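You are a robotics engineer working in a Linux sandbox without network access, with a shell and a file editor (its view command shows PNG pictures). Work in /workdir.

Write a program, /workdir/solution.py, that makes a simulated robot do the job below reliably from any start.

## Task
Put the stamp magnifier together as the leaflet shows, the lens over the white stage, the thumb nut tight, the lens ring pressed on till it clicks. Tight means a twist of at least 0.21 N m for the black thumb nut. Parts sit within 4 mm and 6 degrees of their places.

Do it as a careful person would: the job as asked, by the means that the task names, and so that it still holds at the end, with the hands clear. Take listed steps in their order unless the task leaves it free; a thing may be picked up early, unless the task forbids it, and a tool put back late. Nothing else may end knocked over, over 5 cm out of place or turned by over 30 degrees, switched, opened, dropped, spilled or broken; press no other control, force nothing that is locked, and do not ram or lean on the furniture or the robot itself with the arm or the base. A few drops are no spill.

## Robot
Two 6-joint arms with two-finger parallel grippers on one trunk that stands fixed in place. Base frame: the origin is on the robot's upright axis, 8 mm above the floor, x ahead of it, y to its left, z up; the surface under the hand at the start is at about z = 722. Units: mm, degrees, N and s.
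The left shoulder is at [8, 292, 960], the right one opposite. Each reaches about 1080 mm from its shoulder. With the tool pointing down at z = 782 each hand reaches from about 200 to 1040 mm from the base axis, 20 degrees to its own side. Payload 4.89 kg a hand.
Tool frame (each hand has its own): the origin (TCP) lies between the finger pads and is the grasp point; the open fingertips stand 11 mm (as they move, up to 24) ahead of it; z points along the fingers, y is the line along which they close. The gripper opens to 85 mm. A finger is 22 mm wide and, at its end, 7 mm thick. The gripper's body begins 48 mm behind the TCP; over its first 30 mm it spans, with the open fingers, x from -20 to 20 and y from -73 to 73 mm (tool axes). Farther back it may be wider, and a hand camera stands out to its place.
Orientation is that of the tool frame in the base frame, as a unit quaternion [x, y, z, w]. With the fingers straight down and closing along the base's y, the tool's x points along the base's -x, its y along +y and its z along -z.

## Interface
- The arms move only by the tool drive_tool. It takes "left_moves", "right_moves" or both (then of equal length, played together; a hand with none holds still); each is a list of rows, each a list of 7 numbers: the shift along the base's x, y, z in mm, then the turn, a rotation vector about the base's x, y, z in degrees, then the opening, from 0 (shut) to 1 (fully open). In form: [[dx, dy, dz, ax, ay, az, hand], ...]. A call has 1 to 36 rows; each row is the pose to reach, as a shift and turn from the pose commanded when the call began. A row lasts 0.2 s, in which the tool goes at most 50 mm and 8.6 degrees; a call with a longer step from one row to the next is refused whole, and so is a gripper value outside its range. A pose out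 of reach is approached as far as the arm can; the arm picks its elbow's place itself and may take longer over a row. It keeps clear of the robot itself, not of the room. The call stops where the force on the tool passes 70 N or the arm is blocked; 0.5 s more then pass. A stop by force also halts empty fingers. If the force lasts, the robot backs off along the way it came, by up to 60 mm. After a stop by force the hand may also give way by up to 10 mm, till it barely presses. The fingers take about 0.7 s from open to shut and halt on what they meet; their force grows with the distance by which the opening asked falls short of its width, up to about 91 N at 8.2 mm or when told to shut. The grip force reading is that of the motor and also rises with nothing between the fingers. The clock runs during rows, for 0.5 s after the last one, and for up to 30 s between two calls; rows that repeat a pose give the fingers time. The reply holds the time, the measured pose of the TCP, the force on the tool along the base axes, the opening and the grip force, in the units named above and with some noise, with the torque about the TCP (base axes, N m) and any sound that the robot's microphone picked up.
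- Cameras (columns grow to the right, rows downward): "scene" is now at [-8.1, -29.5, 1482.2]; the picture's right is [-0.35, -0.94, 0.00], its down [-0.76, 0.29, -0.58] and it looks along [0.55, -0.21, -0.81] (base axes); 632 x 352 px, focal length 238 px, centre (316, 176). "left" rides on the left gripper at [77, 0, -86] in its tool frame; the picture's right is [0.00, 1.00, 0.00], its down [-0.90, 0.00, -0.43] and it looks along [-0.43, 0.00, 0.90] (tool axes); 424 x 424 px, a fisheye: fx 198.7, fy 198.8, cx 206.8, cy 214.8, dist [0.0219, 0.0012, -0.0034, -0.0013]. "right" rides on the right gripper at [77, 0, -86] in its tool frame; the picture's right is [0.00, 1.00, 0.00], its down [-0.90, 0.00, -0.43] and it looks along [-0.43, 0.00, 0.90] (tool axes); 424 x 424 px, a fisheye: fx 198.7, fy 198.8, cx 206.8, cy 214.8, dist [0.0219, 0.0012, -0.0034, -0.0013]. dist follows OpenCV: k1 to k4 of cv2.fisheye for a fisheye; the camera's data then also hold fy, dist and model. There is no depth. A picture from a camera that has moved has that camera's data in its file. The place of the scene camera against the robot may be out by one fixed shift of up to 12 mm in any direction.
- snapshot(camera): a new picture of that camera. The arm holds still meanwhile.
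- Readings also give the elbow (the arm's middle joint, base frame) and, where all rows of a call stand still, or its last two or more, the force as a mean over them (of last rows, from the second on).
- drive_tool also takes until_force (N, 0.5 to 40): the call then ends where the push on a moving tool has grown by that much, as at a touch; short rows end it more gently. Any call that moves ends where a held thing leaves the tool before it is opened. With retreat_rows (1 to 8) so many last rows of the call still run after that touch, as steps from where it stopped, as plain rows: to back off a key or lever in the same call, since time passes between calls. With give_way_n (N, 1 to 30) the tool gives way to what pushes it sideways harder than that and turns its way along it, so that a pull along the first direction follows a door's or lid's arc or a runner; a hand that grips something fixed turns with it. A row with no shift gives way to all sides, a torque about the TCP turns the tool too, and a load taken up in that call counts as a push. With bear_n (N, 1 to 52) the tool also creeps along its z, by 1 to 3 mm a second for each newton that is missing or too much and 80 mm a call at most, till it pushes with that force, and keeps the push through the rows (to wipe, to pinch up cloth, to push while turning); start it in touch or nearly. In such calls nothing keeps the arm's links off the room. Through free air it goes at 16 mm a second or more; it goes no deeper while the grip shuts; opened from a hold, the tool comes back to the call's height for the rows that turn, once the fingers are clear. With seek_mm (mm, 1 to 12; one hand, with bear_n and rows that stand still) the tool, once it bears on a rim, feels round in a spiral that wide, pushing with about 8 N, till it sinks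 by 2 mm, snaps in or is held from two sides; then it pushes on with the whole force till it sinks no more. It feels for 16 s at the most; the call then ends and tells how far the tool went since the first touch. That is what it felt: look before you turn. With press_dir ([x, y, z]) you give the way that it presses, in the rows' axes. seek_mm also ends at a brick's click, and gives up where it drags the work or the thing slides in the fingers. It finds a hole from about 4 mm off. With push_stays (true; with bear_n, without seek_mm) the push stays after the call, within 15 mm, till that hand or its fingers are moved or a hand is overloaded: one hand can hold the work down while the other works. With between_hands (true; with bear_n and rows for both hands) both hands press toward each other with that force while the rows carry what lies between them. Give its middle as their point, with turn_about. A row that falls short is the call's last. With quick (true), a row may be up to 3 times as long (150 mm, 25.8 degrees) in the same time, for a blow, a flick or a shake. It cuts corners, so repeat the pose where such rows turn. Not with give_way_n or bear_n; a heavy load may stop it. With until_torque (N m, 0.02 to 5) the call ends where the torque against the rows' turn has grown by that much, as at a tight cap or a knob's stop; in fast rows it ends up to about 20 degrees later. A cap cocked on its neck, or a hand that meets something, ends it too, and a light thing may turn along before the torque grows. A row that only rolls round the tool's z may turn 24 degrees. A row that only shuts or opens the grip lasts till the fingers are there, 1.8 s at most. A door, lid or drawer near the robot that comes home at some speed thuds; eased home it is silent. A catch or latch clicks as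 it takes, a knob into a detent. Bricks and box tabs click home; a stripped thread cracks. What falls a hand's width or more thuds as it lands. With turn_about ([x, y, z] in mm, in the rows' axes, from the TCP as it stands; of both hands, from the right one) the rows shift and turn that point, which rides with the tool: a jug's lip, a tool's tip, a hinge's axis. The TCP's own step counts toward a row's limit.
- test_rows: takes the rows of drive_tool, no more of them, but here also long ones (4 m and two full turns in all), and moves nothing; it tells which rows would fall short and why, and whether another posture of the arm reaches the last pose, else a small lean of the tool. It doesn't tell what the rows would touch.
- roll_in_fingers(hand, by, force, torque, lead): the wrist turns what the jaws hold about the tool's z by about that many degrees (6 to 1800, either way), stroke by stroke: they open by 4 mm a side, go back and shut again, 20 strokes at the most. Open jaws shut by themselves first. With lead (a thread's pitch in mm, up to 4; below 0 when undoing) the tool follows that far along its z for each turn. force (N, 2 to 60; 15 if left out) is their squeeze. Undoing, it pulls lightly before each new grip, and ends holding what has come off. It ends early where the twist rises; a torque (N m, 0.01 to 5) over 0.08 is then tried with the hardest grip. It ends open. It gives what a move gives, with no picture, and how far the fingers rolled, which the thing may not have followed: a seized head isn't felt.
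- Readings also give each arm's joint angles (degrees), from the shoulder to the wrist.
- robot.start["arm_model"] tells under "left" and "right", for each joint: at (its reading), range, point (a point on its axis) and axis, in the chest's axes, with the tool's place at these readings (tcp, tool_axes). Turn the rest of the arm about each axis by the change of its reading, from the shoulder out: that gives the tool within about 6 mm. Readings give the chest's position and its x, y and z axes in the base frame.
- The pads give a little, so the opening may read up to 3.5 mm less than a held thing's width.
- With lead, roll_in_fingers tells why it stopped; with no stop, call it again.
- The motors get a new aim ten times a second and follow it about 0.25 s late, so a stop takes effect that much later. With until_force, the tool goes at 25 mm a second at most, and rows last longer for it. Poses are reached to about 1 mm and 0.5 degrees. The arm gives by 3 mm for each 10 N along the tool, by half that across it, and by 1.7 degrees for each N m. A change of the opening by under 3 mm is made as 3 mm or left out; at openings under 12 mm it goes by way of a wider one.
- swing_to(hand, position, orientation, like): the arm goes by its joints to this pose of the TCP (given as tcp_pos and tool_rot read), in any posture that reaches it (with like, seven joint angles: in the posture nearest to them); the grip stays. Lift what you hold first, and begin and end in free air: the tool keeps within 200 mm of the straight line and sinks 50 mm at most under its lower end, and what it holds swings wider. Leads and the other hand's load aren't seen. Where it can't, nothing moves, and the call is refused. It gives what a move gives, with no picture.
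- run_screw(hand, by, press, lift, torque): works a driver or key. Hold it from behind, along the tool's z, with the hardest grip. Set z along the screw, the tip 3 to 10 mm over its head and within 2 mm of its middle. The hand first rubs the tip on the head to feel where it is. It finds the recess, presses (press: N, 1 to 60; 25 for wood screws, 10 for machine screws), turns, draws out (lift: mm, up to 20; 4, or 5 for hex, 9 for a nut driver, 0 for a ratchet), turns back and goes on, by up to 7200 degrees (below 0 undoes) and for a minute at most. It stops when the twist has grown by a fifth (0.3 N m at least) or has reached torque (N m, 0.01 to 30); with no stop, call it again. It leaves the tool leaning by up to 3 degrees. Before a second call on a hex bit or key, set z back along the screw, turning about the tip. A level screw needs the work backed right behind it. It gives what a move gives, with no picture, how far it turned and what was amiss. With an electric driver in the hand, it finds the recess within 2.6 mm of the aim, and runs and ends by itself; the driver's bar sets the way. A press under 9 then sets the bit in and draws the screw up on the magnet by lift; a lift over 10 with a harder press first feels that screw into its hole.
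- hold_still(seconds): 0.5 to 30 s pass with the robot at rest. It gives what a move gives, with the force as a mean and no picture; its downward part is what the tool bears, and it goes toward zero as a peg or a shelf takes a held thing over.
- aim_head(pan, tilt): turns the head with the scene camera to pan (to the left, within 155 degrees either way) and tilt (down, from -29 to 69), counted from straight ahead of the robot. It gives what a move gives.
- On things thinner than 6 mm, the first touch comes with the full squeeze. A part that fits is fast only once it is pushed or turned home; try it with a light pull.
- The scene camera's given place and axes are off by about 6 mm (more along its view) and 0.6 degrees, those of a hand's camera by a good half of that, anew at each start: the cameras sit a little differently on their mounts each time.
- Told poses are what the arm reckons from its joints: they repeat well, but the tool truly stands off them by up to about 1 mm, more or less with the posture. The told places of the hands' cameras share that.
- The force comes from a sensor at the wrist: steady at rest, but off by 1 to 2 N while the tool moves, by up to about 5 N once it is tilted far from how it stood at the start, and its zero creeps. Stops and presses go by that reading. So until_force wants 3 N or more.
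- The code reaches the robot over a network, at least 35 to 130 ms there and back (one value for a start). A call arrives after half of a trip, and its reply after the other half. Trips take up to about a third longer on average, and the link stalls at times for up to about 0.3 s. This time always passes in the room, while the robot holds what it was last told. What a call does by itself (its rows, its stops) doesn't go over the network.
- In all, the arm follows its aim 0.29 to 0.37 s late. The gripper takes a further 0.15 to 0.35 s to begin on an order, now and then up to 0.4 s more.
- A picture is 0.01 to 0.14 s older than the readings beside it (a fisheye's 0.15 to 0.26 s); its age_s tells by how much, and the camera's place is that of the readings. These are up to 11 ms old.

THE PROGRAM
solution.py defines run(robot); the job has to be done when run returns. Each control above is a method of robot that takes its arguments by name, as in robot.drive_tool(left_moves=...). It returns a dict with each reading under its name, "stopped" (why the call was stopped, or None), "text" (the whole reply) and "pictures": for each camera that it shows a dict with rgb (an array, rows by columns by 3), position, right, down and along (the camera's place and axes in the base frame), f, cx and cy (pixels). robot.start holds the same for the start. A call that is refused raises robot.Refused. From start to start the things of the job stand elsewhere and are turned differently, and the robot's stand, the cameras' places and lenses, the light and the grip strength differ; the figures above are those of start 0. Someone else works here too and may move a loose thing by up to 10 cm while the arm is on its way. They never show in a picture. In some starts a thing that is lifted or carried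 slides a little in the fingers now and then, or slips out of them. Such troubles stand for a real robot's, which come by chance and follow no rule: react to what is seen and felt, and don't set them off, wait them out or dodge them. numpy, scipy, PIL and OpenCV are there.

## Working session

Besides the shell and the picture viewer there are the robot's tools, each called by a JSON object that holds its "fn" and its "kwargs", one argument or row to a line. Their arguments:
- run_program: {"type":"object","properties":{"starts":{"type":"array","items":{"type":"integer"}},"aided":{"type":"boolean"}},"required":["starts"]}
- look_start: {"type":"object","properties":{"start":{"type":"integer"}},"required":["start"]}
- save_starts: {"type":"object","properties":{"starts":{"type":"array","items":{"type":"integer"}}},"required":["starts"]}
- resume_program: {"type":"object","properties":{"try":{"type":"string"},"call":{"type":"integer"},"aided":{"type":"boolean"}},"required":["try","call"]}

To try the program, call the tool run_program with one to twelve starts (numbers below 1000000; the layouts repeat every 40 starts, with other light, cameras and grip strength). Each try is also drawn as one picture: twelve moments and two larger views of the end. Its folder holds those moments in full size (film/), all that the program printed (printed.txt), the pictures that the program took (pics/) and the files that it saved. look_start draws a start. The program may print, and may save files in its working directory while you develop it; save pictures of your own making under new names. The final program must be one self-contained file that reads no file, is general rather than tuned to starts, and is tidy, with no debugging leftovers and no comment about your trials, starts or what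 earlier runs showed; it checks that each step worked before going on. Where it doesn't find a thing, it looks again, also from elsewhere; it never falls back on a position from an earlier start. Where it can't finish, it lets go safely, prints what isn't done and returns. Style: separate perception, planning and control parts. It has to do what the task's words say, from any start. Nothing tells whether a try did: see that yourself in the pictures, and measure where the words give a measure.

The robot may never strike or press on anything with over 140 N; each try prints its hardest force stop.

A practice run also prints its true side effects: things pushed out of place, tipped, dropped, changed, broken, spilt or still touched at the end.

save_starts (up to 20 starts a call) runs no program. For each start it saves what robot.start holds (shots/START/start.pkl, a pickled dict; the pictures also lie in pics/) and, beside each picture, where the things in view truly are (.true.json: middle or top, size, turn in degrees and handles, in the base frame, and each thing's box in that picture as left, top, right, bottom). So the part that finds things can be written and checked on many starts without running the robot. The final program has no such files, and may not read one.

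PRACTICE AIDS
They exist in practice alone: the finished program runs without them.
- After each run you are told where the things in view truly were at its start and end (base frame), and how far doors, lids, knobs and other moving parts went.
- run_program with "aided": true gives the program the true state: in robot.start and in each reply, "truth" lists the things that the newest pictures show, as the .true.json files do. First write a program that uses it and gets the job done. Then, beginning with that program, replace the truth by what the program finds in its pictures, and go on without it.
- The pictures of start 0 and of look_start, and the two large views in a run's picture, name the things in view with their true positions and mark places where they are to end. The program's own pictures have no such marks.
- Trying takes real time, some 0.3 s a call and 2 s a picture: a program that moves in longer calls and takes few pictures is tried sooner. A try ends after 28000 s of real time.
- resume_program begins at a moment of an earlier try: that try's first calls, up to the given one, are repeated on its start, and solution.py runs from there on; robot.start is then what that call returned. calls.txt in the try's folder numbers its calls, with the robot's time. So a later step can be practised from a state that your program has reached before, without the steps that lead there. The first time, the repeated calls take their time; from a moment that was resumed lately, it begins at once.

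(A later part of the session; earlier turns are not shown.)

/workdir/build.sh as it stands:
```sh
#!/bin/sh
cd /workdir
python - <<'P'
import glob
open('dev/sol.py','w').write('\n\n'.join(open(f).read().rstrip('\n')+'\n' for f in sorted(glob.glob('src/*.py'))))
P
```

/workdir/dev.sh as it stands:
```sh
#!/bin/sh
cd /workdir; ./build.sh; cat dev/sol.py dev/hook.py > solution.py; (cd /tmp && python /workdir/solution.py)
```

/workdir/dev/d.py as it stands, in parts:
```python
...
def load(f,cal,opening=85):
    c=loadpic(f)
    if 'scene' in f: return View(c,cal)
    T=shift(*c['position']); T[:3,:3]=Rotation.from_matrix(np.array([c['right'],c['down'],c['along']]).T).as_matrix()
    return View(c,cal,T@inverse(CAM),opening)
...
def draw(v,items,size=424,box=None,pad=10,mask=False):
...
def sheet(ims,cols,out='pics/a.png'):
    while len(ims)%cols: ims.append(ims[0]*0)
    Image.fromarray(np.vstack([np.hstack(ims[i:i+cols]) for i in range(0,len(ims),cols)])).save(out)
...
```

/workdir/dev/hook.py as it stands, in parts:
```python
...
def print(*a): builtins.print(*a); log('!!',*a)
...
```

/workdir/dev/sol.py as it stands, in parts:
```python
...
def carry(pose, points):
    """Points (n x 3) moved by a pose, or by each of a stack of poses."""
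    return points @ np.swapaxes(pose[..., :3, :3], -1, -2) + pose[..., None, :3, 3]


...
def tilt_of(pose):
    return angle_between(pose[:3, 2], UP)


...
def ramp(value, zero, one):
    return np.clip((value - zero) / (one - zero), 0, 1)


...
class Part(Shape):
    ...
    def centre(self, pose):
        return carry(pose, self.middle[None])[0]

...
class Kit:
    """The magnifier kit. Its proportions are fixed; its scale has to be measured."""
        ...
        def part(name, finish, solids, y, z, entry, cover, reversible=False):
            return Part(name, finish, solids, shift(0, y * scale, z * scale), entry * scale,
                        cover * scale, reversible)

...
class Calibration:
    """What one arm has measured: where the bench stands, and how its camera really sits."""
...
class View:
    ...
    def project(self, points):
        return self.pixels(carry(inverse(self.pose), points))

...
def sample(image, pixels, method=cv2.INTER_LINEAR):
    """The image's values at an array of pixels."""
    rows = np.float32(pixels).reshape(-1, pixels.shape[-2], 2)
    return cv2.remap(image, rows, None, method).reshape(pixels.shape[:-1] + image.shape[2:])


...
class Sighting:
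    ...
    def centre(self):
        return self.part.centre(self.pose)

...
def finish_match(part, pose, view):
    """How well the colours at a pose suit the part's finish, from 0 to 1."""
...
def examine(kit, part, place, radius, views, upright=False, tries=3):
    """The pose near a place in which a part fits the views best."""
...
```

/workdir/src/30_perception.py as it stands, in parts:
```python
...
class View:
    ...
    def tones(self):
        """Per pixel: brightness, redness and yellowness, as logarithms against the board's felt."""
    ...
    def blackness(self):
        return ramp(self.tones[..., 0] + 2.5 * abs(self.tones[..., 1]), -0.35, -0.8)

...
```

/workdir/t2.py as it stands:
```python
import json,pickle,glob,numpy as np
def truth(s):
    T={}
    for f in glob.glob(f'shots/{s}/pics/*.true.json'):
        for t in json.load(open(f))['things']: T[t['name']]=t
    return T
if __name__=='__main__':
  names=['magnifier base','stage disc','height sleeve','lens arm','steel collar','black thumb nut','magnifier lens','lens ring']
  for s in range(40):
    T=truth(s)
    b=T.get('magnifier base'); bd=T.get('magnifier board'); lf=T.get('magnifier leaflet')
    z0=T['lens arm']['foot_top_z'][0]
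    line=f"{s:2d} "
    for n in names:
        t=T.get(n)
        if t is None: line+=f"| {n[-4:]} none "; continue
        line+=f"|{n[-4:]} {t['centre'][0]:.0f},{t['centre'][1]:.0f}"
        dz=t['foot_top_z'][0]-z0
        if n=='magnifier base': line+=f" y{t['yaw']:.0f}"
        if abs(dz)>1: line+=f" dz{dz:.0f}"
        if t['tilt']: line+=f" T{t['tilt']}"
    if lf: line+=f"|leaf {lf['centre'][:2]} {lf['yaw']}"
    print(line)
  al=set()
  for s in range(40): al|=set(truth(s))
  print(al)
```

```bash
cd /workdir; cut -c1-170 runs/013_start2/log.txt | grep -v '^#[0-9]* [0-9]*s     .*sc 0\.[01]' | head -150
```

```text
#7 12s cal [0.995, 0.581] [642.4 -74.6 742.4] -10.16 [ 0.  0. -0.]
#13 23s cal [0.986, 0.579] [646.2 -72.1 742. ] -9.96 [0.5 0.8 2.9]
#13 23s cal [0.986, 0.617] [646.1 -72.3 740.8] -9.98 [0.4 0.8 4.4]
#20 34s cal [0.991, 0.616] [646.1 -69.4 743.1] -10.21 [-0. -0. -0.]
#26 45s cal [0.987, 0.627] [645.6 -71.9 745.1] -10.24 [ 0.3  1.  -1.9]
#26 45s cal [0.987, 0.672] [645.6 -72.  746.5] -10.14 [ 0.3  2.  -2.9]
#26 45s detect 12 31
#26 45s     e disc [137.2 237.    7.9] t0 sc 0.67 err [ 1.3  0.4 -4.4] T0
#26 45s     collar [ -10.1 -158.4    4.5] t0 sc 0.62 err [-0.2 -0.5 -4.8] T0
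#26 45s     r lens [ 115.8 -203.1    7. ] t0 sc 0.54 err [ 1.  -0.4 -5.3] T0
#26 45s     ns arm [123.7 118.5   9.7] t0 sc 0.53 err [ 0.1 -0.1 -5.7] T0
#26 45s     s ring [124.2 -67.5  13.9] t4 sc 0.50 err [-2.2  0.7  0.6] T0
#26 45s     sleeve [-72.7 263.3  29.7] t0 sc 0.26 err [ 0.1  0.6 -4.5] T0
#26 45s     collar [ -22.5 -265.3    4.5] t0 sc 0.22 err [ -31.1 -103.7   -4.7] T0
#28 82s feel True [  10.1 -239.2   23. ] [ 0.5 -0.1 -0.6] [0. 6. 2.] 25.2
#30 84s feel True [   9.8 -239.4   22.9] [ 0.1  0.1 -0.8] [-2.  4.  1.] 25.2
#32 86s touch right [645.6 -72.  744.8] [ 0.3  1.3 -1.5] ([646.0, -72.0, 800.0], [746.0, 855.0])
#35 94s feel True [  9.9 150.   29. ] [ 0.2 -0.1  0.4] [ 1.  0. -1.] 24.8
#37 97s feel True [  9.7 149.9  29.1] [0.1 0.4 0.2] [-5. -1. -2.] 24.8
#39 99s touch left [646.1 -72.3 745.3] [0.4 2.7 0.2] ([646.0, -72.0, 800.0], [746.0, 855.0])
#43 108s inspect left e disc [136.9 237.2   7.4] t0 sc 0.77 err [ 1.   0.6 -0.3] T0
#45 110s pick e disc [137.4 237.3   7.5] t0 sc 0.77 err [ 1.6  0.6 -0.2] T0 moved [0.6 0.1 0.1]
#49 115s closed 47.4 46.4 19.3 [-0.  -0.3  0.1] 0.0
#52 121s hold e disc [-0.5 32.1 41.6] t0 sc 0.00 err [ 0.2  0.4 -0.1] T0 46.4 None
#56 126s feel True [-0.1 -0.  -0. ] [-0.1 -0.2  0.3]
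#59 129s sits e disc [ 0.1 31.2 21.8] t1 sc 0.68 err [ 0.6 -0.6  0.2] T0 moved [ 0.1 -0.4  0.8]
#63 136s inspect left sleeve [-72.7 263.3  29.6] t0 sc 0.55 err [ 0.2  0.6 -0.1] T0
#65 138s pick sleeve [-72.3 263.5  29.6] t0 sc 0.79 err [ 0.6  0.7 -0.1] T0 moved [ 0.4  0.2 -0. ]
#68 143s closed 21.3 20.8 21.7 [ 0.3  0.  -0.3] 0.0
#71 150s hold sleeve [ -0.5 -40.  152.8] t0 sc 0.00 err [ 0.7  0.4 -0.9] T1 20.8 None
#75 159s feel True [-0.4  0.1 -0. ] [0.1 0.  0.8]
#78 162s sits sleeve [  0.6 -39.9  43.2] t1 sc 0.64 err [ 0.9  0.3 -0.4] T0 moved [ 0.6 -0.4  0. ]
#82 170s inspect left ns arm [123.9 118.8   9.9] t0 sc 0.61 err [ 0.3  0.2 -0.8] T0
#84 174s pick ns arm [124.  119.5   9.9] t0 sc 0.56 err [ 0.6  0.8 -0.8] T0 moved [0.1 0.7 0. ]
#88 180s closed 21.1 21.6 34.2 [-0.1 -0.   0.1] 0.3
#91 185s hold ns arm [ -0.2  31.4 133.3] t0 sc 0.00 err [ 0.4 -0.  -0.3] T0 21.6 None
#93 190s feel True [-0.  -0.1 -0.2] [ 0.  -0.1 -2.2]
#96 193s sits ns arm [-0.1 31.4 82.5] t1 sc 0.61 err [ 0.5 -0.   1.3] T2 moved [-0.1 -0.2 -0.2]
#101 205s inspect right collar [  -9.3 -158.3    4.4] t0 sc 0.48 err [-0.4 -0.2 -0.7] T0
#103 207s pick collar [  -9.2 -158.3    4.4] t0 sc 0.53 err [-0.3 -0.2 -0.7] T0 moved [ 0.2 -0.   0. ]
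#109 215s closed 21.7 21.6 22.0 [ 0.2 -0.1  0.1] 0.0
#112 220s hold collar [ -0.4 -39.1 128.1] t0 sc 0.00 err [-0.7  0.6 -1. ] T1 21.6 None
#116 226s feel False [-0.2  0.5 -0.6] [ 0.5 -0.2  3. ]
#119 230s sits collar [  0.  -39.1  89.8] t0 sc 0.40 err [-0.2  0.5 -0.3] T2 moved [0.  0.4 0.1]
#145 262s detect 12 6
#145 262s     r lens [ 115.7 -203.     7.2] t0 sc 0.56 err [ 0.8  0.8 -0.5] T0
#145 262s     s ring [126.8 -67.    8.8] t0 sc 0.51 err [0.4 0.7 0.2] T0
#149 276s inspect right NONE at mb nut [ -21.5 -262.3    7.7] t0 sc 0.14 err [-0.7  0.5 -0.5] T0
#149 276s !! Setback: the black thumb nut is nowhere to be seen
#175 309s detect 12 4
#175 309s     r lens [ 115.7 -203.2    7.1] t0 sc 0.57 err [ 0.8  0.5 -0.5] T0
#175 309s     s ring [127.2 -67.3   8.6] t0 sc 0.49 err [ 0.7  0.4 -0. ] T0
#175 309s !! Setback: the black thumb nut is nowhere to be seen
#201 346s detect 12 5
#201 346s     r lens [ 115.7 -203.1    7.1] t0 sc 0.56 err [ 0.9  0.6 -0.6] T0
#201 346s     s ring [126.8 -67.4   8.8] t0 sc 0.52 err [0.3 0.3 0.2] T0
#205 359s inspect right NONE at mb nut [ -21.6 -262.4    7.6] t0 sc 0.15 err [-0.8  0.4 -0.6] T0
#205 359s !! Setback: the black thumb nut is nowhere to be seen
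#231 392s detect 12 5
#231 392s     r lens [ 115.7 -202.8    7. ] t0 sc 0.57 err [ 1.   0.9 -0.7] T0
#231 392s     s ring [126.6 -67.2   8.8] t0 sc 0.52 err [0.2 0.5 0.1] T0
#235 404s inspect right mb nut [ -21.3 -261.8    7.4] t0 sc 0.36 err [-0.4  1.  -0.8] T0
#237 406s pick mb nut [ -20.7 -261.9    7.4] t0 sc 0.64 err [ 0.2  0.8 -0.8] T0 moved [ 0.6 -0.1  0. ]
#243 415s closed 27.6 26.8 21.4 [ 0.5  0.4 -0.8] 0.0
#246 420s hold mb nut [ -0.2 -40.  130.5] t0 sc 0.00 err [-0.6  0.6 -0.7] T0 26.8 None
#250 425s feel True [-0.  -0.5  7.1] [ 0.4 -0.5 -0.6]
#251 490s    >> roll_in_fingers right None ['fingers rolled: 1020.0', 'strokes: 7'] [0.6, -0.5, -1.2] 40.8
#252 553s    >> roll_in_fingers right None ['fingers rolled: 900.0', 'strokes: 6'] [0.4, -0.6, -0.8] 40.8
#253 588s    >> roll_in_fingers right the twist at the wrist rose to the torque asked for ['fingers rolled: 203.0', 'strokes: 4'] [0.0, -0.2, -1.3] 40.8
#253 588s screw True [ -0.  -39.8 125.2] [ 0.  -0.2 -1.3] [0. 2. 1.] 40.8
#254 600s    >> roll_in_fingers right the twist at the wrist rose to the torque asked for ['fingers rolled: 0.0', 'strokes: 2'] [0.5, -0.5, -0.8] 40.8
#254 600s screw True [ -0.1 -39.8 125.3] [ 0.5 -0.5 -0.8] [5. 7. 0.] 40.8
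#256 602s sits mb nut [  0.  -39.5 101. ] t0 sc 0.55 err [-0.3  0.1 -1.1] T0 moved [ 0.  -0.  -0.1]
#260 609s inspect right NONE at r lens [ 115.7 -202.8    7. ] t0 sc 0.57 err [-4.1 70.9 -1.2] T0
#264 617s detect 2 1
#264 617s     r lens [ 131.6 -271.6    6.9] t0 sc 0.56 err [-0.6  0.5 -1.3] T0
#264 617s     s ring [127.1 -66.    8.6] t0 sc 0.53 err [ 0.1  1.6 -0.6] T0
#268 625s inspect right r lens [ 131.8 -271.     6.9] t0 sc 0.56 err [-0.3  0.9 -1.2] T0
#270 627s pick r lens [ 132.1 -271.     6.9] t0 sc 0.59 err [-0.1  1.  -1.3] T0 moved [ 0.2  0.1 -0. ]
#273 632s closed 43.4 42.4 21.5 [-0.1  0.1 -0.1] 0.1
#276 638s hold r lens [ -0.3  31.6 114.1] t0 sc 0.00 err [-0.1  0.1 -1. ] T1 42.4 None
#279 642s feel True [-0.1 -0.1  0.7] [ 0.1 -0.5 -0.1]
#282 646s sits r lens [-0.3 31.5 92.6] t0 sc 0.53 err [-0.2  0.  -0.6] T1 moved [-0.3 -0.1  0.3]
#286 653s inspect right s ring [126.5 -66.6   8.4] t0 sc 0.46 err [-0.5  1.1 -0.8] T0
#288 655s pick s ring [127.3 -66.6   8.5] t0 sc 0.47 err [ 0.3  1.  -0.6] T0 moved [0.8 0.  0.2]
#292 661s closed 58.2 58.0 21.8 [-0.  -0.   0.2] 0.1
#295 667s hold s ring [  0.6  32.2 122.6] t0 sc 0.00 err [-0.1  0.5 -0.6] T0 58.0 None
#299 673s feel True [-0.   0.1  0.6] [ 0.6 -0.8  0.2]
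#302 676s sits s ring [-0.3 31.5 95.1] t2 sc 0.49 err [-0.1  0.  -0.1] T1 moved [-0.3 -0.1  0.8]
#307 684s feel True [  0.3  32.1 126.6] [ 0.3 -0.5  0.6] [3. 8. 1.] 36.4
#308 685s push 11.5 [  0.6  32.3 126.2] [-1.4 -1.3 11.5] [-9. 14.  2.] 36.8
#309 687s push 23.5 [  1.1  32.1 126. ] [-1.7 -3.  23.5] [-13.  40.   0.] 36.8
#310 689s push 36.0 [  0.9  32.3 126.1] [-4.4 -4.7 36. ] [-12.  42.  -1.] 34.0
#311 690s    >> drive_tool right None ['heard: snap'] [-6.7, -6.3, 44.5] 34.8
#311 690s push 44.5 [  1.   32.  125.2] [-6.7 -6.3 44.5] [-20.  56.  -2.] 34.8
#312 692s    >> drive_tool right stopped in row 9 (right hand): the held thing left the tool; the commanded pose is now the measured one [] [0.2, -0.3, -1.1] 36.0
#312 692s push -1.1 [  0.3  32.1 131.8] [ 0.2 -0.3 -1.1] [1. 4. 0.] 36.0
#315 696s sits s ring [ 0.4 32.  94.8] t2 sc 0.62 err [-0.3  0.4  0.6] T1 moved [0.4 0.4 0.6]
#315 696s !! The magnifier is assembled: the nut is tight and the ring has clicked.
#316 700s cpu 69
```

View /workdir/runs/013_start2/film.png

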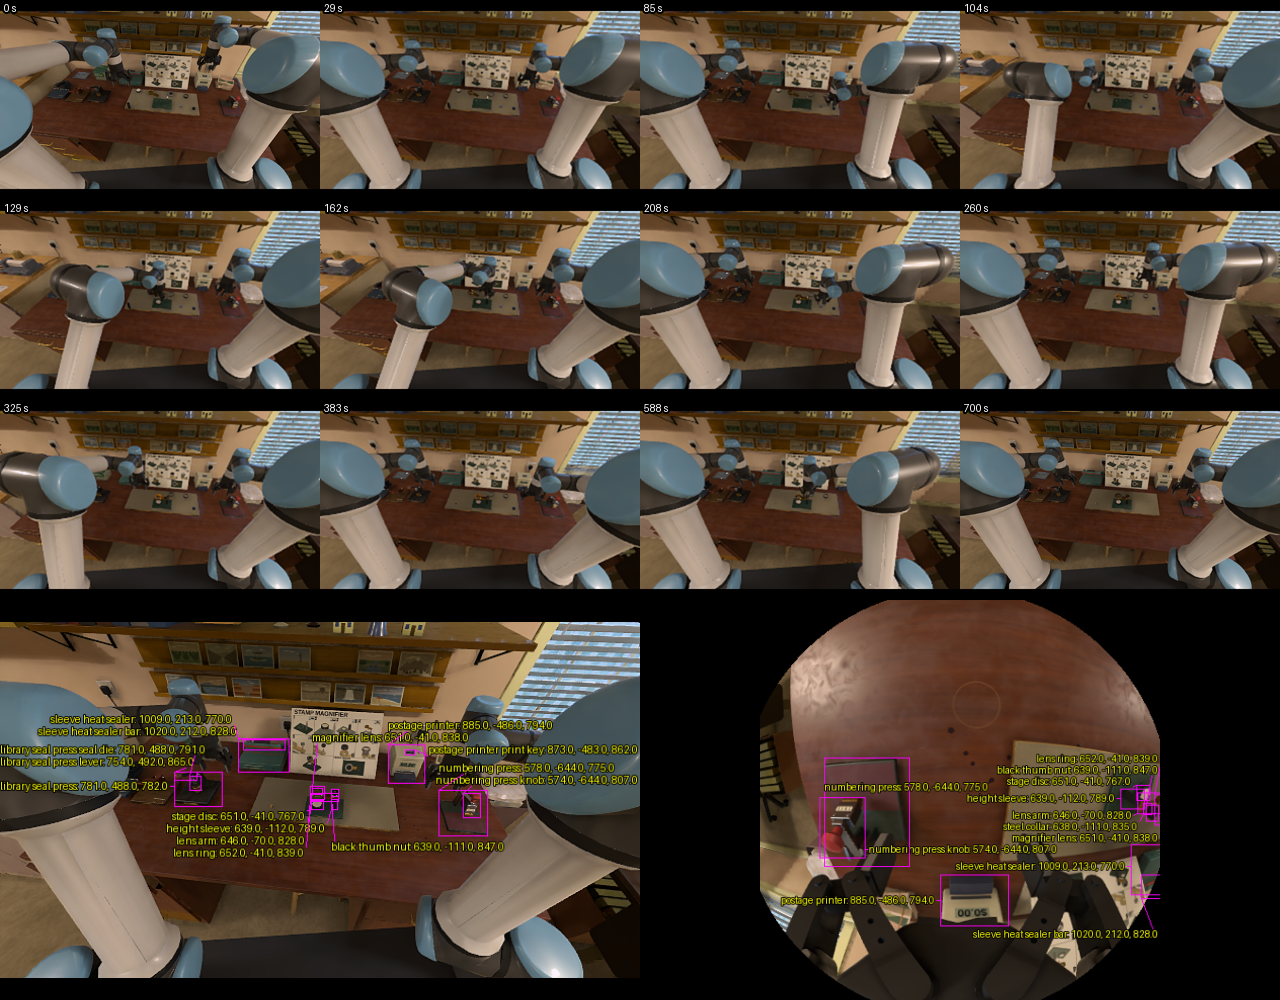

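```bash
cd /workdir && cat dev/d.py; ls runs/013_start2/pics | head -8; ls runs/013_start2/pics | wc -l
```

```text
import sys,glob,json,pickle,time,numpy as np,cv2
sys.path[:0]=['/workdir','/workdir/dev']
from PIL import Image
from sol import *
import sol
from t2 import truth
np.set_printoptions(precision=2,suppress=True,linewidth=170)
CAM=np.eye(4); CAM[:3,:3]=Rotation.from_matrix(np.array([[0,1,0],[-.9025,0,-.4306],[-.4306,0,.9025]]).T).as_matrix(); CAM[:3,3]=77,0,-86
def loadpic(f):
    c=json.load(open(f[:-3]+'json')); c['rgb']=np.array(Image.open(f).convert('RGB')); c['file']=f; return c
def load(f,cal,opening=85):
    c=loadpic(f)
    if 'scene' in f: return View(c,cal)
    T=shift(*c['position']); T[:3,:3]=Rotation.from_matrix(np.array([c['right'],c['down'],c['along']]).T).as_matrix()
    return View(c,cal,T@inverse(CAM),opening)
def true_bench(T):
    b=T['magnifier base']; return shift(*b['centre'][:2],b['foot_top_z'][0])@turn(z=b['yaw']+90)
def err(A,B):
    D=inverse(B)@A; return np.r_[D[:3,3],rotation_vector(D)]
def draw(v,items,size=424,box=None,pad=10,mask=False):
    P=[]
    for shape,pose in items:
        _,px,n,ok=(i[0] for i in v.trace(shape,(inverse(v.pose)@pose)[None]))
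        ok=ok>0
        if ok.any(): d,w=v.match(px[ok],n[ok],1.5); P+=list(zip(px[ok],d,w))
    if box is None or not P: lo=np.zeros(2);h=424
    elif box=='fit': px=np.array([p[0] for p in P]); h=(px.max(0)-px.min(0)).max()+2*pad; lo=(px.max(0)+px.min(0)-h)/2
    else: lo=np.array(box[:2],float); h=box[2]
    k=size/h; M=np.array([[k,0,-lo[0]*k],[0,k,-lo[1]*k]]); rgb=((v.rgb/255.)**.7*255).astype(np.uint8)
    if mask: rgb[v.clear==0,2]=160
    im=cv2.warpAffine(rgb,M,(size,size),flags=cv2.INTER_CUBIC)
    for p,dd,ww in P:
        q=(p-lo)*k; cv2.circle(im,(int(round(q[0])),int(round(q[1]))),1 if k>1.5 else 0,(0,255,0) if ww>.3 and abs(dd)<.8 else (255,0,0),-1)
    return im
def label(im,t): cv2.putText(im,t,(2,11),cv2.FONT_HERSHEY_SIMPLEX,.4,(255,255,0),1); return im
def sheet(ims,cols,out='pics/a.png'):
    while len(ims)%cols: ims.append(ims[0]*0)
    Image.fromarray(np.vstack([np.hstack(ims[i:i+cols]) for i in range(0,len(ims),cols)])).save(out)
def pin(cal,z):
    d=z-cal.bench[2,3]; cal.bench=shift(z=d)@cal.bench; cal.mount=inverse(CAM)@shift(z=-d)@CAM@cal.mount
def ds008(s):
    C=pickle.load(open('dev/cal.pkl','rb')); T=truth(s); f=sorted(glob.glob(f'runs/008_start{s}/pics/*.png'))[3:]; V={}
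    for side in ('left','right'):
        cal,sc=C[s,side]; pin(cal,true_bench(T)[2,3]); V[side]=[load(x,cal) for x in f if side in x]
    P=[eval(l[l.index('{'):]) for l in open(f'runs/008_start{s}/printed.txt') if l.startswith('PIC')]
    return T,Kit(sc),V,cal.bench,list(zip(V['left'][5:]+V['right'][5:],P))
def tcentre(K,f): return carry(f.pose,np.array([[0,-29.5*K.scale*(f.part.name=='lens arm'),f.part.height/2]]))[0]
000_left.json
000_left.png
000_right.json
000_right.png
000_scene.json
000_scene.png
004_left.json
004_left.png
218
```

```bash
cd /workdir && cat >> dev/d.py <<'P'
def recs(run,kinds=None):
    R=pickle.load(open(f'{run}/rec.pkl','rb')); F=sorted(glob.glob(f'{run}/pics/*.png'),key=lambda f:int(f.split('/')[-1].split('_')[0]))[3:]
    for r in R:
        if kinds and r['kind'] not in kinds: continue
        r['K']=Kit(r['scale']); r['run']=run
        r['V']=lambda r=r:[load(F[i],Calibration(*c),op) for i,op,c in r['views']]
        r['P']={p.name:p for p in r['K'].parts}.get(r.get('part')); r['bench']=r['views'][0][2][0]
        yield r
P
cat > dev/t1.py <<'P'
from d import *
ims=[]
for r in recs('runs/013_start2',['inspect']):
    if 'nut' not in r['part']: continue
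    V=r['V'](); K=r['K']; c=r['P'].centre(r['guess'])
    out=[]
    for p in K.parts[3:]:
        f=examine(K,p,c,14,V,p is not r['P'],4); out.append((p.name[-5:],round(f.score,2),round(tilt_of(f.pose)),np.round([finish_match(p,f.pose,v) for v in V],2).tolist()))
        if p is r['P']: g=f
    print(out)
    for v in V:
        ims.append(draw(v,[(g.part,g.pose)],210,'fit',14))
        px=v.project(carry(g.pose,g.part.skin)); print(np.median(sample(v.tones,px),0),np.median(sample(v.rgb,px),0))
sheet(ims,6)
P
python dev/t1.py
```

```text
[('ollar', np.float64(0.19), 0, [1.0, 0.8700000047683716]), ('b nut', np.float64(0.17), 0, [0.25, 0.3499999940395355]), (' lens', np.float64(0.0), 0, [0.0, 0.0]), (' ring', np.float64(0.1), 0, [1.0, 1.0])]
[-0.39 -0.05 -0.26] [61.99 56.72 54.82]
[-0.8  -0.03 -0.19] [30.2  27.   25.16]
[('ollar', np.float64(0.19), 0, [1.0, 0.8700000047683716]), ('b nut', np.float64(0.17), 0, [0.2800000011920929, 0.2800000011920929]), (' lens', np.float64(0.0), 0, [0.0, 0.0]), (' ring', np.float64(0.09), 0, [1.0, 1.0])]
[-0.38 -0.05 -0.27] [61.2  56.01 53.58]
[-0.8  -0.02 -0.2 ] [34.95 31.15 29.83]
[('ollar', np.float64(0.11), 0, [0.3400000035762787, 0.8799999952316284]), ('b nut', np.float64(0.37), 0, [0.9100000262260437, 0.27000001072883606]), (' lens', np.float64(0.0), 0, [0.0, 0.0]), (' ring', np.float64(0.09), 0, [1.0, 1.0])]
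[-1.13  0.03 -0.13] [33.7  27.14 21.7 ]
[-0.8  -0.02 -0.17] [31.25 27.76 26.1 ]
```

View /workdir/pics/a.png

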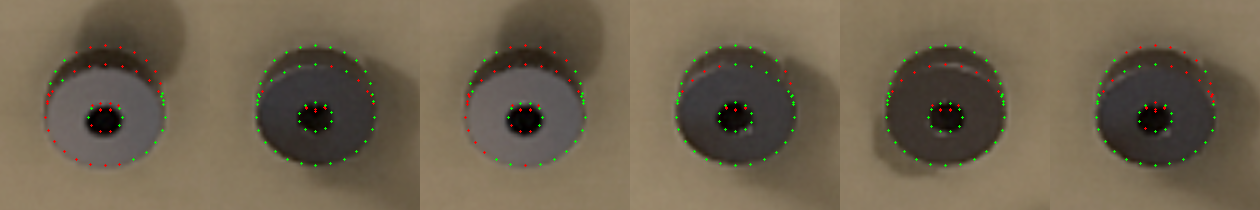

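```bash
cd /workdir && cat dev/t_seed.py; python - <<'P'
s=open('src/30_perception.py').read()
s=s.replace('''        return ramp(self.tones[..., 0] + 2.5 * abs(self.tones[..., 1]), -0.35, -0.8)''','''        """Per pixel: how much it looks like black plastic, whose gloss is bluer than the felt."""
        brightness, redness, yellowness = cv2.split(self.tones)
        return ramp(brightness + 2.5 * abs(redness) + 1.8 * yellowness.clip(-0.3, 0), -0.4, -0.85)''')
open('src/30_perception.py','w').write(s)
P
./build.sh; python dev/t1.py | grep ollar
```

```text
from d import *
ims=[]
for s in (34,25,39,15):
    T,K,V,B,CL=ds008(s); VV=V['left'][:5]+V['right'][:5]; t=time.time(); R=detect(K,K.parts,VV); print(s,round(time.time()-t))
    for p in K.parts:
        c=carry(inverse(B),np.array([T[p.name]['centre']]))[0]
        line=f'  {p.name[-4:]} T{T[p.name]["tilt"]} '+' '.join(f'[{r.score:.2f} t{tilt_of(r.pose):.0f} e{length(tcentre(K,r)-c):.0f}]' for r in [r for r in R if r.part is p][:2])
        cl=[x for x in CL if x[1]['name']==p.name]; vs=[x[0] for x in cl]; c=carry(inverse(vs[0].calibration.bench),np.array([cl[0][1]['centre']]))[0]
        r=[r for r in R if r.part is K.arm][0]; t=time.time()
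        f=examine(K,p,r.centre if p is K.arm else c,10,vs,tries=5); print(line.ljust(50),f'close {f.score:.2f} t{tilt_of(f.pose):.0f}',tcentre(K,f)-c,round(time.time()-t,1))
        ims+=[draw(v,[(p,f.pose)],200,'fit') for v in vs[:1]]
sheet(ims,7)
[('ollar', np.float64(0.19), 0, [1.0, 0.8700000047683716]), ('b nut', np.float64(0.33), 5, [0.5299999713897705, 0.47999998927116394]), (' lens', np.float64(0.0), 0, [0.0, 0.0]), (' ring', np.float64(0.1), 0, [1.0, 1.0])]
[('ollar', np.float64(0.19), 0, [1.0, 0.8700000047683716]), ('b nut', np.float64(0.35), 0, [0.5799999833106995, 0.5600000023841858]), (' lens', np.float64(0.0), 0, [0.0, 0.0]), (' ring', np.float64(0.09), 0, [1.0, 1.0])]
[('ollar', np.float64(0.11), 0, [0.3400000035762787, 0.8799999952316284]), ('b nut', np.float64(0.44), 0, [0.9200000166893005, 0.4699999988079071]), (' lens', np.float64(0.0), 0, [0.0, 0.0]), (' ring', np.float64(0.09), 0, [1.0, 1.0])]
```

```bash
cd /workdir && ./dev.sh
```

```text
(no output)
```

{"fn": "run_program", "kwargs": {
  "starts": [25,34,15,11,8,24],
  "aided": true
}}

```text
start 25: the program ran to its end; ended at 632 s after 252 calls; force stops 0; side effects: none; picture: runs/014_start25/film.png
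truly, at the start (base frame, mm): stage disc middle [484.0, 216.0, 741.0], turned -58.0 degrees; height sleeve middle [578.0, 233.0, 768.0], turned -58.0 degrees; lens arm middle [648.0, 117.0, 749.0], turned -90.0 degrees; steel collar middle [592.0, -252.0, 744.0], turned -67.0 degrees; magnifier lens middle [722.0, -276.0, 746.0], turned -4.0 degrees; black thumb nut middle [487.0, -271.0, 739.0], turned -90.0 degrees; lens ring middle [713.0, -95.0, 747.0], turned -107.0 degrees; postage printer print key middle [873.0, -423.0, 856.0], slid to -0.0 (shut 0.0, open 3.0); library seal press lever middle [582.0, 515.0, 858.0], turned to -0.0 degrees (shut 0.0, open 26.0); magnifier base middle [577.0, -60.0, 793.0], turned -90.0 degrees; numbering press knob middle [608.0, -634.0, 801.0], turned to -0.0 degrees (shut 0.0, open 18.0); library seal press seal die middle [609.0, 516.0, 785.0], slid to -0.0 (shut 0.0, open 16.0); picture postcard middle [1032.0, -293.0, 1034.0], turned -90.0 degrees; postage printer middle [885.0, -423.0, 788.0], turned -90.0 degrees; magnifier board middle [620.0, -59.0, 739.0], turned -90.0 degrees; picture postcard middle [1031.0, -213.0, 1169.0], turned -90.0 degrees
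truly, at the end (base frame, mm): stage disc middle [575.0, -28.0, 760.0], turned -101.0 degrees; height sleeve middle [576.0, -98.0, 782.0], turned -101.0 degrees; lens arm middle [577.0, -56.0, 820.0], turned -91.0 degrees; steel collar middle [575.0, -98.0, 827.0], turned -114.0 degrees; magnifier lens middle [576.0, -28.0, 830.0], turned -50.0 degrees; black thumb nut middle [576.0, -98.0, 838.0], turned 96.0 degrees; lens ring middle [577.0, -28.0, 831.0], turned -148.0 degrees; library seal press lever middle [582.0, 515.0, 858.0], turned to -0.0 degrees (shut 0.0, open 26.0); numbering press knob middle [608.0, -634.0, 801.0], turned to -0.0 degrees (shut 0.0, open 18.0); library seal press seal die middle [609.0, 516.0, 785.0], slid to -0.0 (shut 0.0, open 16.0); library seal press middle [609.0, 516.0, 776.0], turned -90.0 degrees; numbering press middle [611.0, -634.0, 769.0], turned -90.0 degrees; postage printer print key middle [873.0, -423.0, 856.0], slid to -0.0 (shut 0.0, open 3.0); sleeve heat sealer bar middle [893.0, 287.0, 822.0], turned to -0.0 degrees (shut 0.0, open 24.0); postage printer middle [885.0, -423.0, 788.0], turned -90.0 degrees; sleeve heat sealer middle [882.0, 287.0, 764.0], turned -90.0 degrees
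truly, parts that move: postage printer print key slides from 0 (shut) to 3 (open) mm: -0 at the start, -0 to -0 on the way, -0 at the end; library seal press lever turns from 0 (shut) to 26 (open) degrees: -0 at the start, -0 to -0 on the way, -0 at the end; numbering press knob turns from 0 (shut) to 18 (open) degrees: -0 at the start, -0 to -0 on the way, -0 at the end; library seal press seal die slides from 0 (shut) to 16 (open) mm: -0 at the start, -0 to -0 on the way, -0 at the end; desk right top drawer slides from 0 (shut) to 360 (open) mm: 0 at the start, 0 to 0 on the way, 0 at the end; sleeve heat sealer bar turns from 0 (shut) to 24 (open) degrees: -0 at the start, -0 to -0 on the way, -0 at the end; coin counting bank zero key slides from 0 (shut) to 3 (open) mm: -0 at the start, -0 to -0 on the way, -0 at the end; hole punch lever turns from 0 (shut) to 20 (open) degrees: -0 at the start, -0 to -0 on the way, -0 at the end
The magnifier is assembled: the nut is tight and the ring has clicked.

start 34: the program ran to its end; ended at 1046 s after 392 calls; force stops 0; side effects: none; picture: runs/014_start34/film.png
truly, at the start (base frame, mm): stage disc middle [500.0, 457.0, 754.0], turned -94.0 degrees; height sleeve middle [758.0, 418.0, 744.0], turned 97.0 degrees; lens arm middle [619.0, 363.0, 756.0], turned 42.0 degrees; steel collar middle [687.0, -122.0, 738.0], turned -59.0 degrees; magnifier lens middle [705.0, 135.0, 753.0], turned -104.0 degrees; black thumb nut middle [615.0, -133.0, 746.0], turned -175.0 degrees; lens ring middle [695.0, 242.0, 755.0], turned 25.0 degrees; library seal press lever middle [543.0, 747.0, 866.0], turned to -0.0 degrees (shut 0.0, open 26.0); magnifier base middle [590.0, 174.0, 799.0],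 turned -85.0 degrees; magnifier board middle [632.0, 178.0, 747.0], turned -85.0 degrees; library seal press seal die middle [570.0, 750.0, 792.0], slid to -0.0 (shut 0.0, open 16.0); library seal press middle [570.0, 750.0, 783.0], turned -85.0 degrees; sleeve heat sealer bar middle [874.0, 547.0, 830.0], turned to -0.0 degrees (shut 0.0, open 24.0); magnifier leaflet middle [886.0, 141.0, 866.0], turned -82.0 degrees; sleeve heat sealer middle [863.0, 546.0, 771.0], turned -85.0 degrees; coin counting bank zero key middle [775.0, 824.0, 813.0], slid to -0.0 (shut 0.0, open 3.0)
truly, at the end (base frame, mm): stage disc middle [597.0, 198.0, 767.0], turned -146.0 degrees; height sleeve middle [594.0, 130.0, 788.0], turned 124.0 degrees; lens arm middle [596.0, 170.0, 825.0], turned -92.0 degrees; steel collar middle [594.0, 130.0, 831.0], turned -21.0 degrees; magnifier lens middle [705.0, 135.0, 753.0], turned -104.0 degrees; black thumb nut middle [594.0, 130.0, 843.0], turned -7.0 degrees; lens ring middle [696.0, 243.0, 755.0], turned 25.0 degrees; library seal press lever middle [543.0, 747.0, 866.0], turned to -0.0 degrees (shut 0.0, open 26.0); numbering press knob middle [669.0, -396.0, 808.0], turned to -0.0 degrees (shut 0.0, open 18.0); library seal press seal die middle [570.0, 750.0, 792.0], slid to -0.0 (shut 0.0, open 16.0); library seal press middle [570.0, 750.0, 783.0], turned -85.0 degrees; numbering press middle [673.0, -395.0, 776.0], turned -85.0 degrees; postage printer print key middle [915.0, -162.0, 864.0], slid to -0.0 (shut 0.0, open 3.0); sleeve heat sealer bar middle [874.0, 547.0, 830.0], turned to -0.0 degrees (shut 0.0, open 24.0); coin counting bank zero key middle [775.0, 824.0, 813.0], slid to -0.0 (shut 0.0, open 3.0); postage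 printer middle [928.0, -161.0, 796.0], turned -85.0 degrees
truly, parts that move: library seal press lever turns from 0 (shut) to 26 (open) degrees: -0 at the start, -0 to -0 on the way, -0 at the end; library seal press seal die slides from 0 (shut) to 16 (open) mm: -0 at the start, -0 to -0 on the way, -0 at the end; sleeve heat sealer bar turns from 0 (shut) to 24 (open) degrees: -0 at the start, -0 to -0 on the way, -0 at the end; coin counting bank zero key slides from 0 (shut) to 3 (open) mm: -0 at the start, -0 to -0 on the way, -0 at the end; numbering press knob turns from 0 (shut) to 18 (open) degrees: -0 at the start, -0 to -0 on the way, -0 at the end; postage printer print key slides from 0 (shut) to 3 (open) mm: -0 at the start, -0 to -0 on the way, -0 at the end; desk right top drawer slides from 0 (shut) to 360 (open) mm: 46.5 at the start, 46.5 to 46.5 on the way, 46.5 at the end
Setback: no grasp reaches the stage disc where it lies
Setback: the black thumb nut isn't seen in its place
Setback: no grasp reaches the black thumb nut where it lies
Setback: no grasp reaches the black thumb nut where it lies
Setback: no grasp reaches the black thumb nut where it lies
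Setback: no grasp reaches the black thumb nut where it lies
Setback: no grasp reaches the black thumb nut where it lies
Setback: no grasp reaches the black thumb nut where it lies
Setback: the black thumb nut is nowhere to be seen
Stopped: the black thumb nut is nowhere to be seen. Not fitted: black thumb nut, magnifier lens, lens ring.

start 15: the program ran to its end; ended at 633 s after 242 calls; force stops 0; side effects: none; picture: runs/014_start15/film.png
truly, at the start (base frame, mm): stage disc middle [673.0, 123.0, 750.0], turned -30.0 degrees; height sleeve middle [824.0, 225.0, 771.0], turned -163.0 degrees; lens arm middle [806.0, 1.0, 753.0], turned 96.0 degrees; steel collar middle [584.0, -151.0, 747.0], turned -177.0 degrees; magnifier lens middle [822.0, 103.0, 750.0], turned 7.0 degrees; black thumb nut middle [545.0, -321.0, 737.0], turned -159.0 degrees; lens ring middle [682.0, -231.0, 751.0], turned 61.0 degrees; magnifier base middle [677.0, -14.0, 795.0], turned -102.0 degrees; magnifier board middle [718.0, -23.0, 743.0], turned -102.0 degrees; numbering press knob middle [588.0, -583.0, 805.0], turned to -0.0 degrees (shut 0.0, open 18.0); postage printer print key middle [891.0, -431.0, 860.0], slid to -0.0 (shut 0.0, open 3.0)
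truly, at the end (base frame, mm): stage disc middle [680.0, 13.0, 763.0], turned -75.0 degrees; height sleeve middle [667.0, -53.0, 784.0], turned 152.0 degrees; lens arm middle [675.0, -14.0, 821.0], turned -102.0 degrees; steel collar middle [666.0, -53.0, 828.0], turned 139.0 degrees; magnifier lens middle [681.0, 13.0, 831.0], turned -38.0 degrees; black thumb nut middle [667.0, -53.0, 839.0], turned 70.0 degrees; lens ring middle [681.0, 13.0, 832.0], turned 17.0 degrees; library seal press lever middle [799.0, 548.0, 863.0], turned to -0.0 degrees (shut 0.0, open 26.0); numbering press knob middle [588.0, -583.0, 805.0], turned to -0.0 degrees (shut 0.0, open 18.0); library seal press seal die middle [825.0, 542.0, 789.0], slid to -0.0 (shut 0.0, open 16.0); library seal press middle [825.0, 542.0, 780.0], turned -102.0 degrees; numbering press middle [592.0, -584.0, 773.0], turned -102.0 degrees; postage printer print key middle [891.0, -431.0, 860.0], slid to -0.0 (shut 0.0, open 3.0); sleeve heat sealer bar middle [1057.0, 260.0, 827.0], turned to -0.0 degrees (shut 0.0, open 24.0); postage printer middle [903.0, -433.0, 793.0], turned -102.0 degrees; sleeve heat sealer middle [1046.0, 262.0, 768.0], turned -102.0 degrees
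truly, parts that move: numbering press knob turns from 0 (shut) to 18 (open) degrees: -0 at the start, -0 to -0 on the way, -0 at the end; postage printer print key slides from 0 (shut) to 3 (open) mm: -0 at the start, -0 to -0 on the way, -0 at the end; desk right top drawer slides from 0 (shut) to 360 (open) mm: 0 at the start, 0 to 0 on the way, 0 at the end; sleeve heat sealer bar turns from 0 (shut) to 24 (open) degrees: -0 at the start, -0 to -0 on the way, -0 at the end; library seal press lever turns from 0 (shut) to 26 (open) degrees: -0 at the start, -0 to -0 on the way, -0 at the end; library seal press seal die slides from 0 (shut) to 16 (open) mm: -0 at the start, -0 to -0 on the way, -0 at the end; coin counting bank zero key slides from 0 (shut) to 3 (open) mm: -0 at the start, -0 to -0 on the way, -0 at the end; hole punch lever turns from 0 (shut) to 20 (open) degrees: -0 at the start, -0 to -0 on the way, -0 at the end
The magnifier is assembled: the nut is tight and the ring has clicked.

start 11: the program ran to its end; ended at 1105 s after 475 calls; force stops 0; side effects: none; picture: runs/014_start11/film.png
truly, at the start (base frame, mm): stage disc middle [799.0, 181.0, 745.0], turned -65.0 degrees; height sleeve middle [924.0, 222.0, 767.0], turned -4.0 degrees; lens arm middle [930.0, 45.0, 747.0], turned -108.0 degrees; steel collar middle [897.0, -273.0, 742.0], turned 137.0 degrees; magnifier lens middle [933.0, -185.0, 745.0], turned 89.0 degrees; black thumb nut middle [755.0, -203.0, 745.0], turned -81.0 degrees; lens ring middle [839.0, -187.0, 746.0], turned 146.0 degrees; numbering press knob middle [744.0, -541.0, 799.0], turned to -0.0 degrees (shut 0.0, open 18.0); numbering press middle [748.0, -542.0, 767.0],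 turned -101.0 degrees; magnifier base middle [829.0, 28.0, 791.0], turned -101.0 degrees; magnifier board middle [871.0, 20.0, 738.0], turned -101.0 degrees; postage printer print key middle [1046.0, -387.0, 854.0], slid to -0.0 (shut 0.0, open 3.0); library seal press lever middle [948.0, 591.0, 857.0], turned to -0.0 degrees (shut 0.0, open 26.0)
truly, at the end (base frame, mm): stage disc middle [829.0, 55.0, 759.0], turned -111.0 degrees; height sleeve middle [814.0, -14.0, 780.0], turned -31.0 degrees; lens arm middle [822.0, 26.0, 818.0], turned -101.0 degrees; steel collar middle [813.0, -14.0, 825.0], turned 90.0 degrees; magnifier lens middle [828.0, 54.0, 829.0], turned 90.0 degrees; black thumb nut middle [814.0, -14.0, 837.0], turned 52.0 degrees; lens ring middle [836.0, -190.0, 746.0], turned 147.0 degrees; library seal press lever middle [948.0, 591.0, 857.0], turned to -0.0 degrees (shut 0.0, open 26.0); numbering press knob middle [744.0, -541.0, 799.0], turned to -0.0 degrees (shut 0.0, open 18.0); library seal press seal die middle [975.0, 585.0, 783.0], slid to -0.0 (shut 0.0, open 16.0); library seal press middle [975.0, 585.0, 774.0], turned -101.0 degrees; numbering press middle [748.0, -542.0, 767.0], turned -101.0 degrees; postage printer print key middle [1046.0, -387.0, 854.0], slid to -0.0 (shut 0.0, open 3.0); sleeve heat sealer bar middle [1208.0, 305.0, 821.0], turned to -0.0 degrees (shut 0.0, open 24.0); postage printer middle [1058.0, -390.0, 787.0], turned -101.0 degrees; sleeve heat sealer middle [1197.0, 307.0, 762.0], turned -101.0 degrees
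truly, parts that move: numbering press knob turns from 0 (shut) to 18 (open) degrees: -0 at the start, -0 to -0 on the way, -0 at the end; postage printer print key slides from 0 (shut) to 3 (open) mm: -0 at the start, -0 to -0 on the way, -0 at the end; library seal press lever turns from 0 (shut) to 26 (open) degrees: -0 at the start, -0 to -0 on the way, -0 at the end; desk right top drawer slides from 0 (shut) to 360 (open) mm: 0 at the start, 0 to 0 on the way, 0 at the end; library seal press seal die slides from 0 (shut) to 16 (open) mm: -0 at the start, -0 to -0 on the way, -0 at the end; sleeve heat sealer bar turns from 0 (shut) to 24 (open) degrees: -0 at the start, -0 to -0 on the way, -0 at the end; hole punch lever turns from 0 (shut) to 20 (open) degrees: -0 at the start, -0 to -0 on the way, -0 at the end; coin counting bank zero key slides from 0 (shut) to 3 (open) mm: -0 at the start, -0 to -0 on the way, -0 at the end
Setback: the height sleeve slipped out of the fingers
Setback: the height sleeve slipped out of the fingers
Setback: the lens arm doesn't go into its place
Setback: the magnifier lens isn't seen in its place
Setback: no grasp reaches the magnifier lens where it lies
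Setback: no grasp reaches the magnifier lens where it lies
Setback: no grasp reaches the magnifier lens where it lies
Setback: no grasp reaches the magnifier lens where it lies
Setback: the magnifier lens is nowhere to be seen
Setback: the magnifier lens is nowhere to be seen
Setback: the magnifier lens is nowhere to be seen
Stopped: the magnifier lens is nowhere to be seen. Not fitted: magnifier lens, lens ring.

start 8: the program ran to its end; ended at 621 s after 269 calls; force stops 0; side effects: none; picture: runs/014_start8/film.png
truly, at the start (base frame, mm): stage disc middle [802.0, 274.0, 751.0], turned -179.0 degrees; height sleeve middle [697.0, 181.0, 773.0], turned 46.0 degrees; lens arm middle [843.0, 154.0, 754.0], turned -103.0 degrees; steel collar middle [618.0, -105.0, 740.0], turned 89.0 degrees; magnifier lens middle [831.0, -182.0, 751.0], turned 63.0 degrees; black thumb nut middle [639.0, -226.0, 751.0], turned 33.0 degrees; lens ring middle [768.0, -259.0, 752.0], turned 71.0 degrees; postage printer print key middle [934.0, -423.0, 861.0], slid to -0.0 (shut 0.0, open 3.0); numbering press knob middle [626.0, -566.0, 806.0], turned to -0.0 degrees (shut 0.0, open 18.0); library seal press lever middle [873.0, 558.0, 863.0], turned to -0.0 degrees (shut 0.0, open 26.0); numbering press middle [630.0, -566.0, 774.0], turned -103.0 degrees; postage printer middle [946.0, -426.0, 793.0], turned -103.0 degrees; library seal press seal die middle [900.0, 552.0, 789.0], slid to -0.0 (shut 0.0, open 16.0); magnifier base middle [733.0, 0.0, 797.0], turned -103.0 degrees; library seal press middle [900.0, 552.0, 781.0], turned -103.0 degrees; magnifier board middle [775.0, -10.0, 744.0], turned -103.0 degrees
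truly, at the end (base frame, mm): stage disc middle [740.0, 30.0, 765.0], turned 136.0 degrees; height sleeve middle [698.0, 181.0, 773.0], turned 46.0 degrees; lens arm middle [843.0, 154.0, 754.0], turned -103.0 degrees; steel collar middle [618.0, -105.0, 740.0], turned 89.0 degrees; magnifier lens middle [831.0, -182.0, 751.0], turned 63.0 degrees; black thumb nut middle [639.0, -226.0, 751.0], turned 33.0 degrees; lens ring middle [768.0, -259.0, 752.0], turned 71.0 degrees; library seal press lever middle [873.0, 558.0, 863.0], turned to -0.0 degrees (shut 0.0, open 26.0); numbering press knob middle [626.0, -566.0, 806.0], turned to -0.0 degrees (shut 0.0, open 18.0); library seal press seal die middle [900.0, 552.0, 789.0], slid to -0.0 (shut 0.0, open 16.0); library seal press middle [900.0, 552.0, 781.0], turned -103.0 degrees; numbering press middle [630.0, -566.0, 774.0], turned -103.0 degrees; postage printer print key middle [934.0, -423.0, 861.0], slid to -0.0 (shut 0.0, open 3.0); sleeve heat sealer bar middle [1122.0, 262.0, 827.0], turned to -0.0 degrees (shut 0.0, open 24.0); coin counting bank zero key middle [1117.0, 556.0, 811.0], slid to -0.0 (shut 0.0, open 3.0); postage printer middle [946.0, -426.0, 793.0], turned -103.0 degrees
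truly, parts that move: postage printer print key slides from 0 (shut) to 3 (open) mm: -0 at the start, -0 to -0 on the way, -0 at the end; numbering press knob turns from 0 (shut) to 18 (open) degrees: -0 at the start, -0 to -0 on the way, -0 at the end; library seal press lever turns from 0 (shut) to 26 (open) degrees: -0 at the start, -0 to -0 on the way, -0 at the end; library seal press seal die slides from 0 (shut) to 16 (open) mm: -0 at the start, -0 to -0 on the way, -0 at the end; desk right top drawer slides from 0 (shut) to 360 (open) mm: 0 at the start, 0 to 0 on the way, 0 at the end; sleeve heat sealer bar turns from 0 (shut) to 24 (open) degrees: -0 at the start, -0 to -0 on the way, -0 at the end; coin counting bank zero key slides from 0 (shut) to 3 (open) mm: -0 at the start, -0 to -0 on the way, -0 at the end; hole punch lever turns from 0 (shut) to 20 (open) degrees: -0 at the start, -0 to -0 on the way, -0 at the end
Setback: the height sleeve is nowhere to be seen
Setback: the height sleeve is nowhere to be seen
Setback: the height sleeve is nowhere to be seen
Setback: the height sleeve is nowhere to be seen
Setback: the height sleeve is nowhere to be seen
Setback: the height sleeve is nowhere to be seen
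Setback: the height sleeve is nowhere to be seen
Setback: the height sleeve is nowhere to be seen
Stopped: the height sleeve is nowhere to be seen. Not fitted: height sleeve, lens arm, steel collar, black thumb nut, magnifier lens, lens ring.

start 24: the program ran to its end; ended at 621 s after 272 calls; force stops 0; side effects: none; picture: runs/014_start24/film.png
truly, at the start (base frame, mm): stage disc middle [803.0, 233.0, 750.0], turned 25.0 degrees; height sleeve middle [665.0, 262.0, 772.0], turned 160.0 degrees; lens arm middle [795.0, 153.0, 753.0], turned 6.0 degrees; steel collar middle [817.0, -273.0, 747.0], turned -47.0 degrees; magnifier lens middle [885.0, -208.0, 750.0], turned -95.0 degrees; black thumb nut middle [661.0, -290.0, 740.0], turned 73.0 degrees; lens ring middle [849.0, -38.0, 751.0], turned 51.0 degrees; magnifier base middle [709.0, 0.0, 798.0], turned -81.0 degrees; magnifier board middle [753.0, 7.0, 743.0], turned -81.0 degrees; library seal press lever middle [630.0, 570.0, 862.0], turned to -0.0 degrees (shut 0.0, open 26.0); library seal press seal die middle [656.0, 574.0, 788.0], slid to -0.0 (shut 0.0, open 16.0)
truly, at the end (base frame, mm): stage disc middle [704.0, 31.0, 764.0], turned -50.0 degrees; height sleeve middle [715.0, -39.0, 786.0], turned 114.0 degrees; lens arm middle [708.0, 3.0, 825.0], turned -81.0 degrees; steel collar middle [714.0, -39.0, 832.0], turned -91.0 degrees; magnifier lens middle [704.0, 31.0, 836.0], turned -140.0 degrees; black thumb nut middle [715.0, -39.0, 844.0], turned -37.0 degrees; lens ring middle [704.0, 31.0, 836.0], turned -8.0 degrees; library seal press lever middle [630.0, 570.0, 862.0], turned to -0.0 degrees (shut 0.0, open 26.0); numbering press knob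 middle [825.0, -564.0, 804.0], turned to -0.0 degrees (shut 0.0, open 18.0); library seal press seal die middle [656.0, 574.0, 788.0], slid to -0.0 (shut 0.0, open 16.0); library seal press middle [656.0, 574.0, 779.0], turned -81.0 degrees; numbering press middle [829.0, -563.0, 772.0], turned -81.0 degrees; postage printer print key middle [1056.0, -316.0, 859.0], slid to -0.0 (shut 0.0, open 3.0); sleeve heat sealer bar middle [971.0, 390.0, 826.0], turned to -0.0 degrees (shut 0.0, open 24.0); postage printer middle [1069.0, -314.0, 792.0], turned -81.0 degrees; sleeve heat sealer middle [961.0, 388.0, 767.0], turned -81.0 degrees
truly, parts that move: library seal press lever turns from 0 (shut) to 26 (open) degrees: -0 at the start, -0 to -0 on the way, -0 at the end; library seal press seal die slides from 0 (shut) to 16 (open) mm: -0 at the start, -0 to -0 on the way, -0 at the end; numbering press knob turns from 0 (shut) to 18 (open) degrees: -0 at the start, -0 to -0 on the way, -0 at the end; postage printer print key slides from 0 (shut) to 3 (open) mm: -0 at the start, -0 to -0 on the way, -0 at the end; desk right top drawer slides from 0 (shut) to 360 (open) mm: 29.4 at the start, 29.4 to 29.4 on the way, 29.4 at the end; sleeve heat sealer bar turns from 0 (shut) to 24 (open) degrees: -0 at the start, -0 to -0 on the way, -0 at the end; coin counting bank zero key slides from 0 (shut) to 3 (open) mm: -0 at the start, -0 to -0 on the way, -0 at the end; hole punch lever turns from 0 (shut) to 20 (open) degrees: -0 at the start, -0 to -0 on the way, -0 at the end
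Setback: the lens arm slipped out of the fingers
The magnifier is assembled: the nut is tight and the ring has clicked.
```

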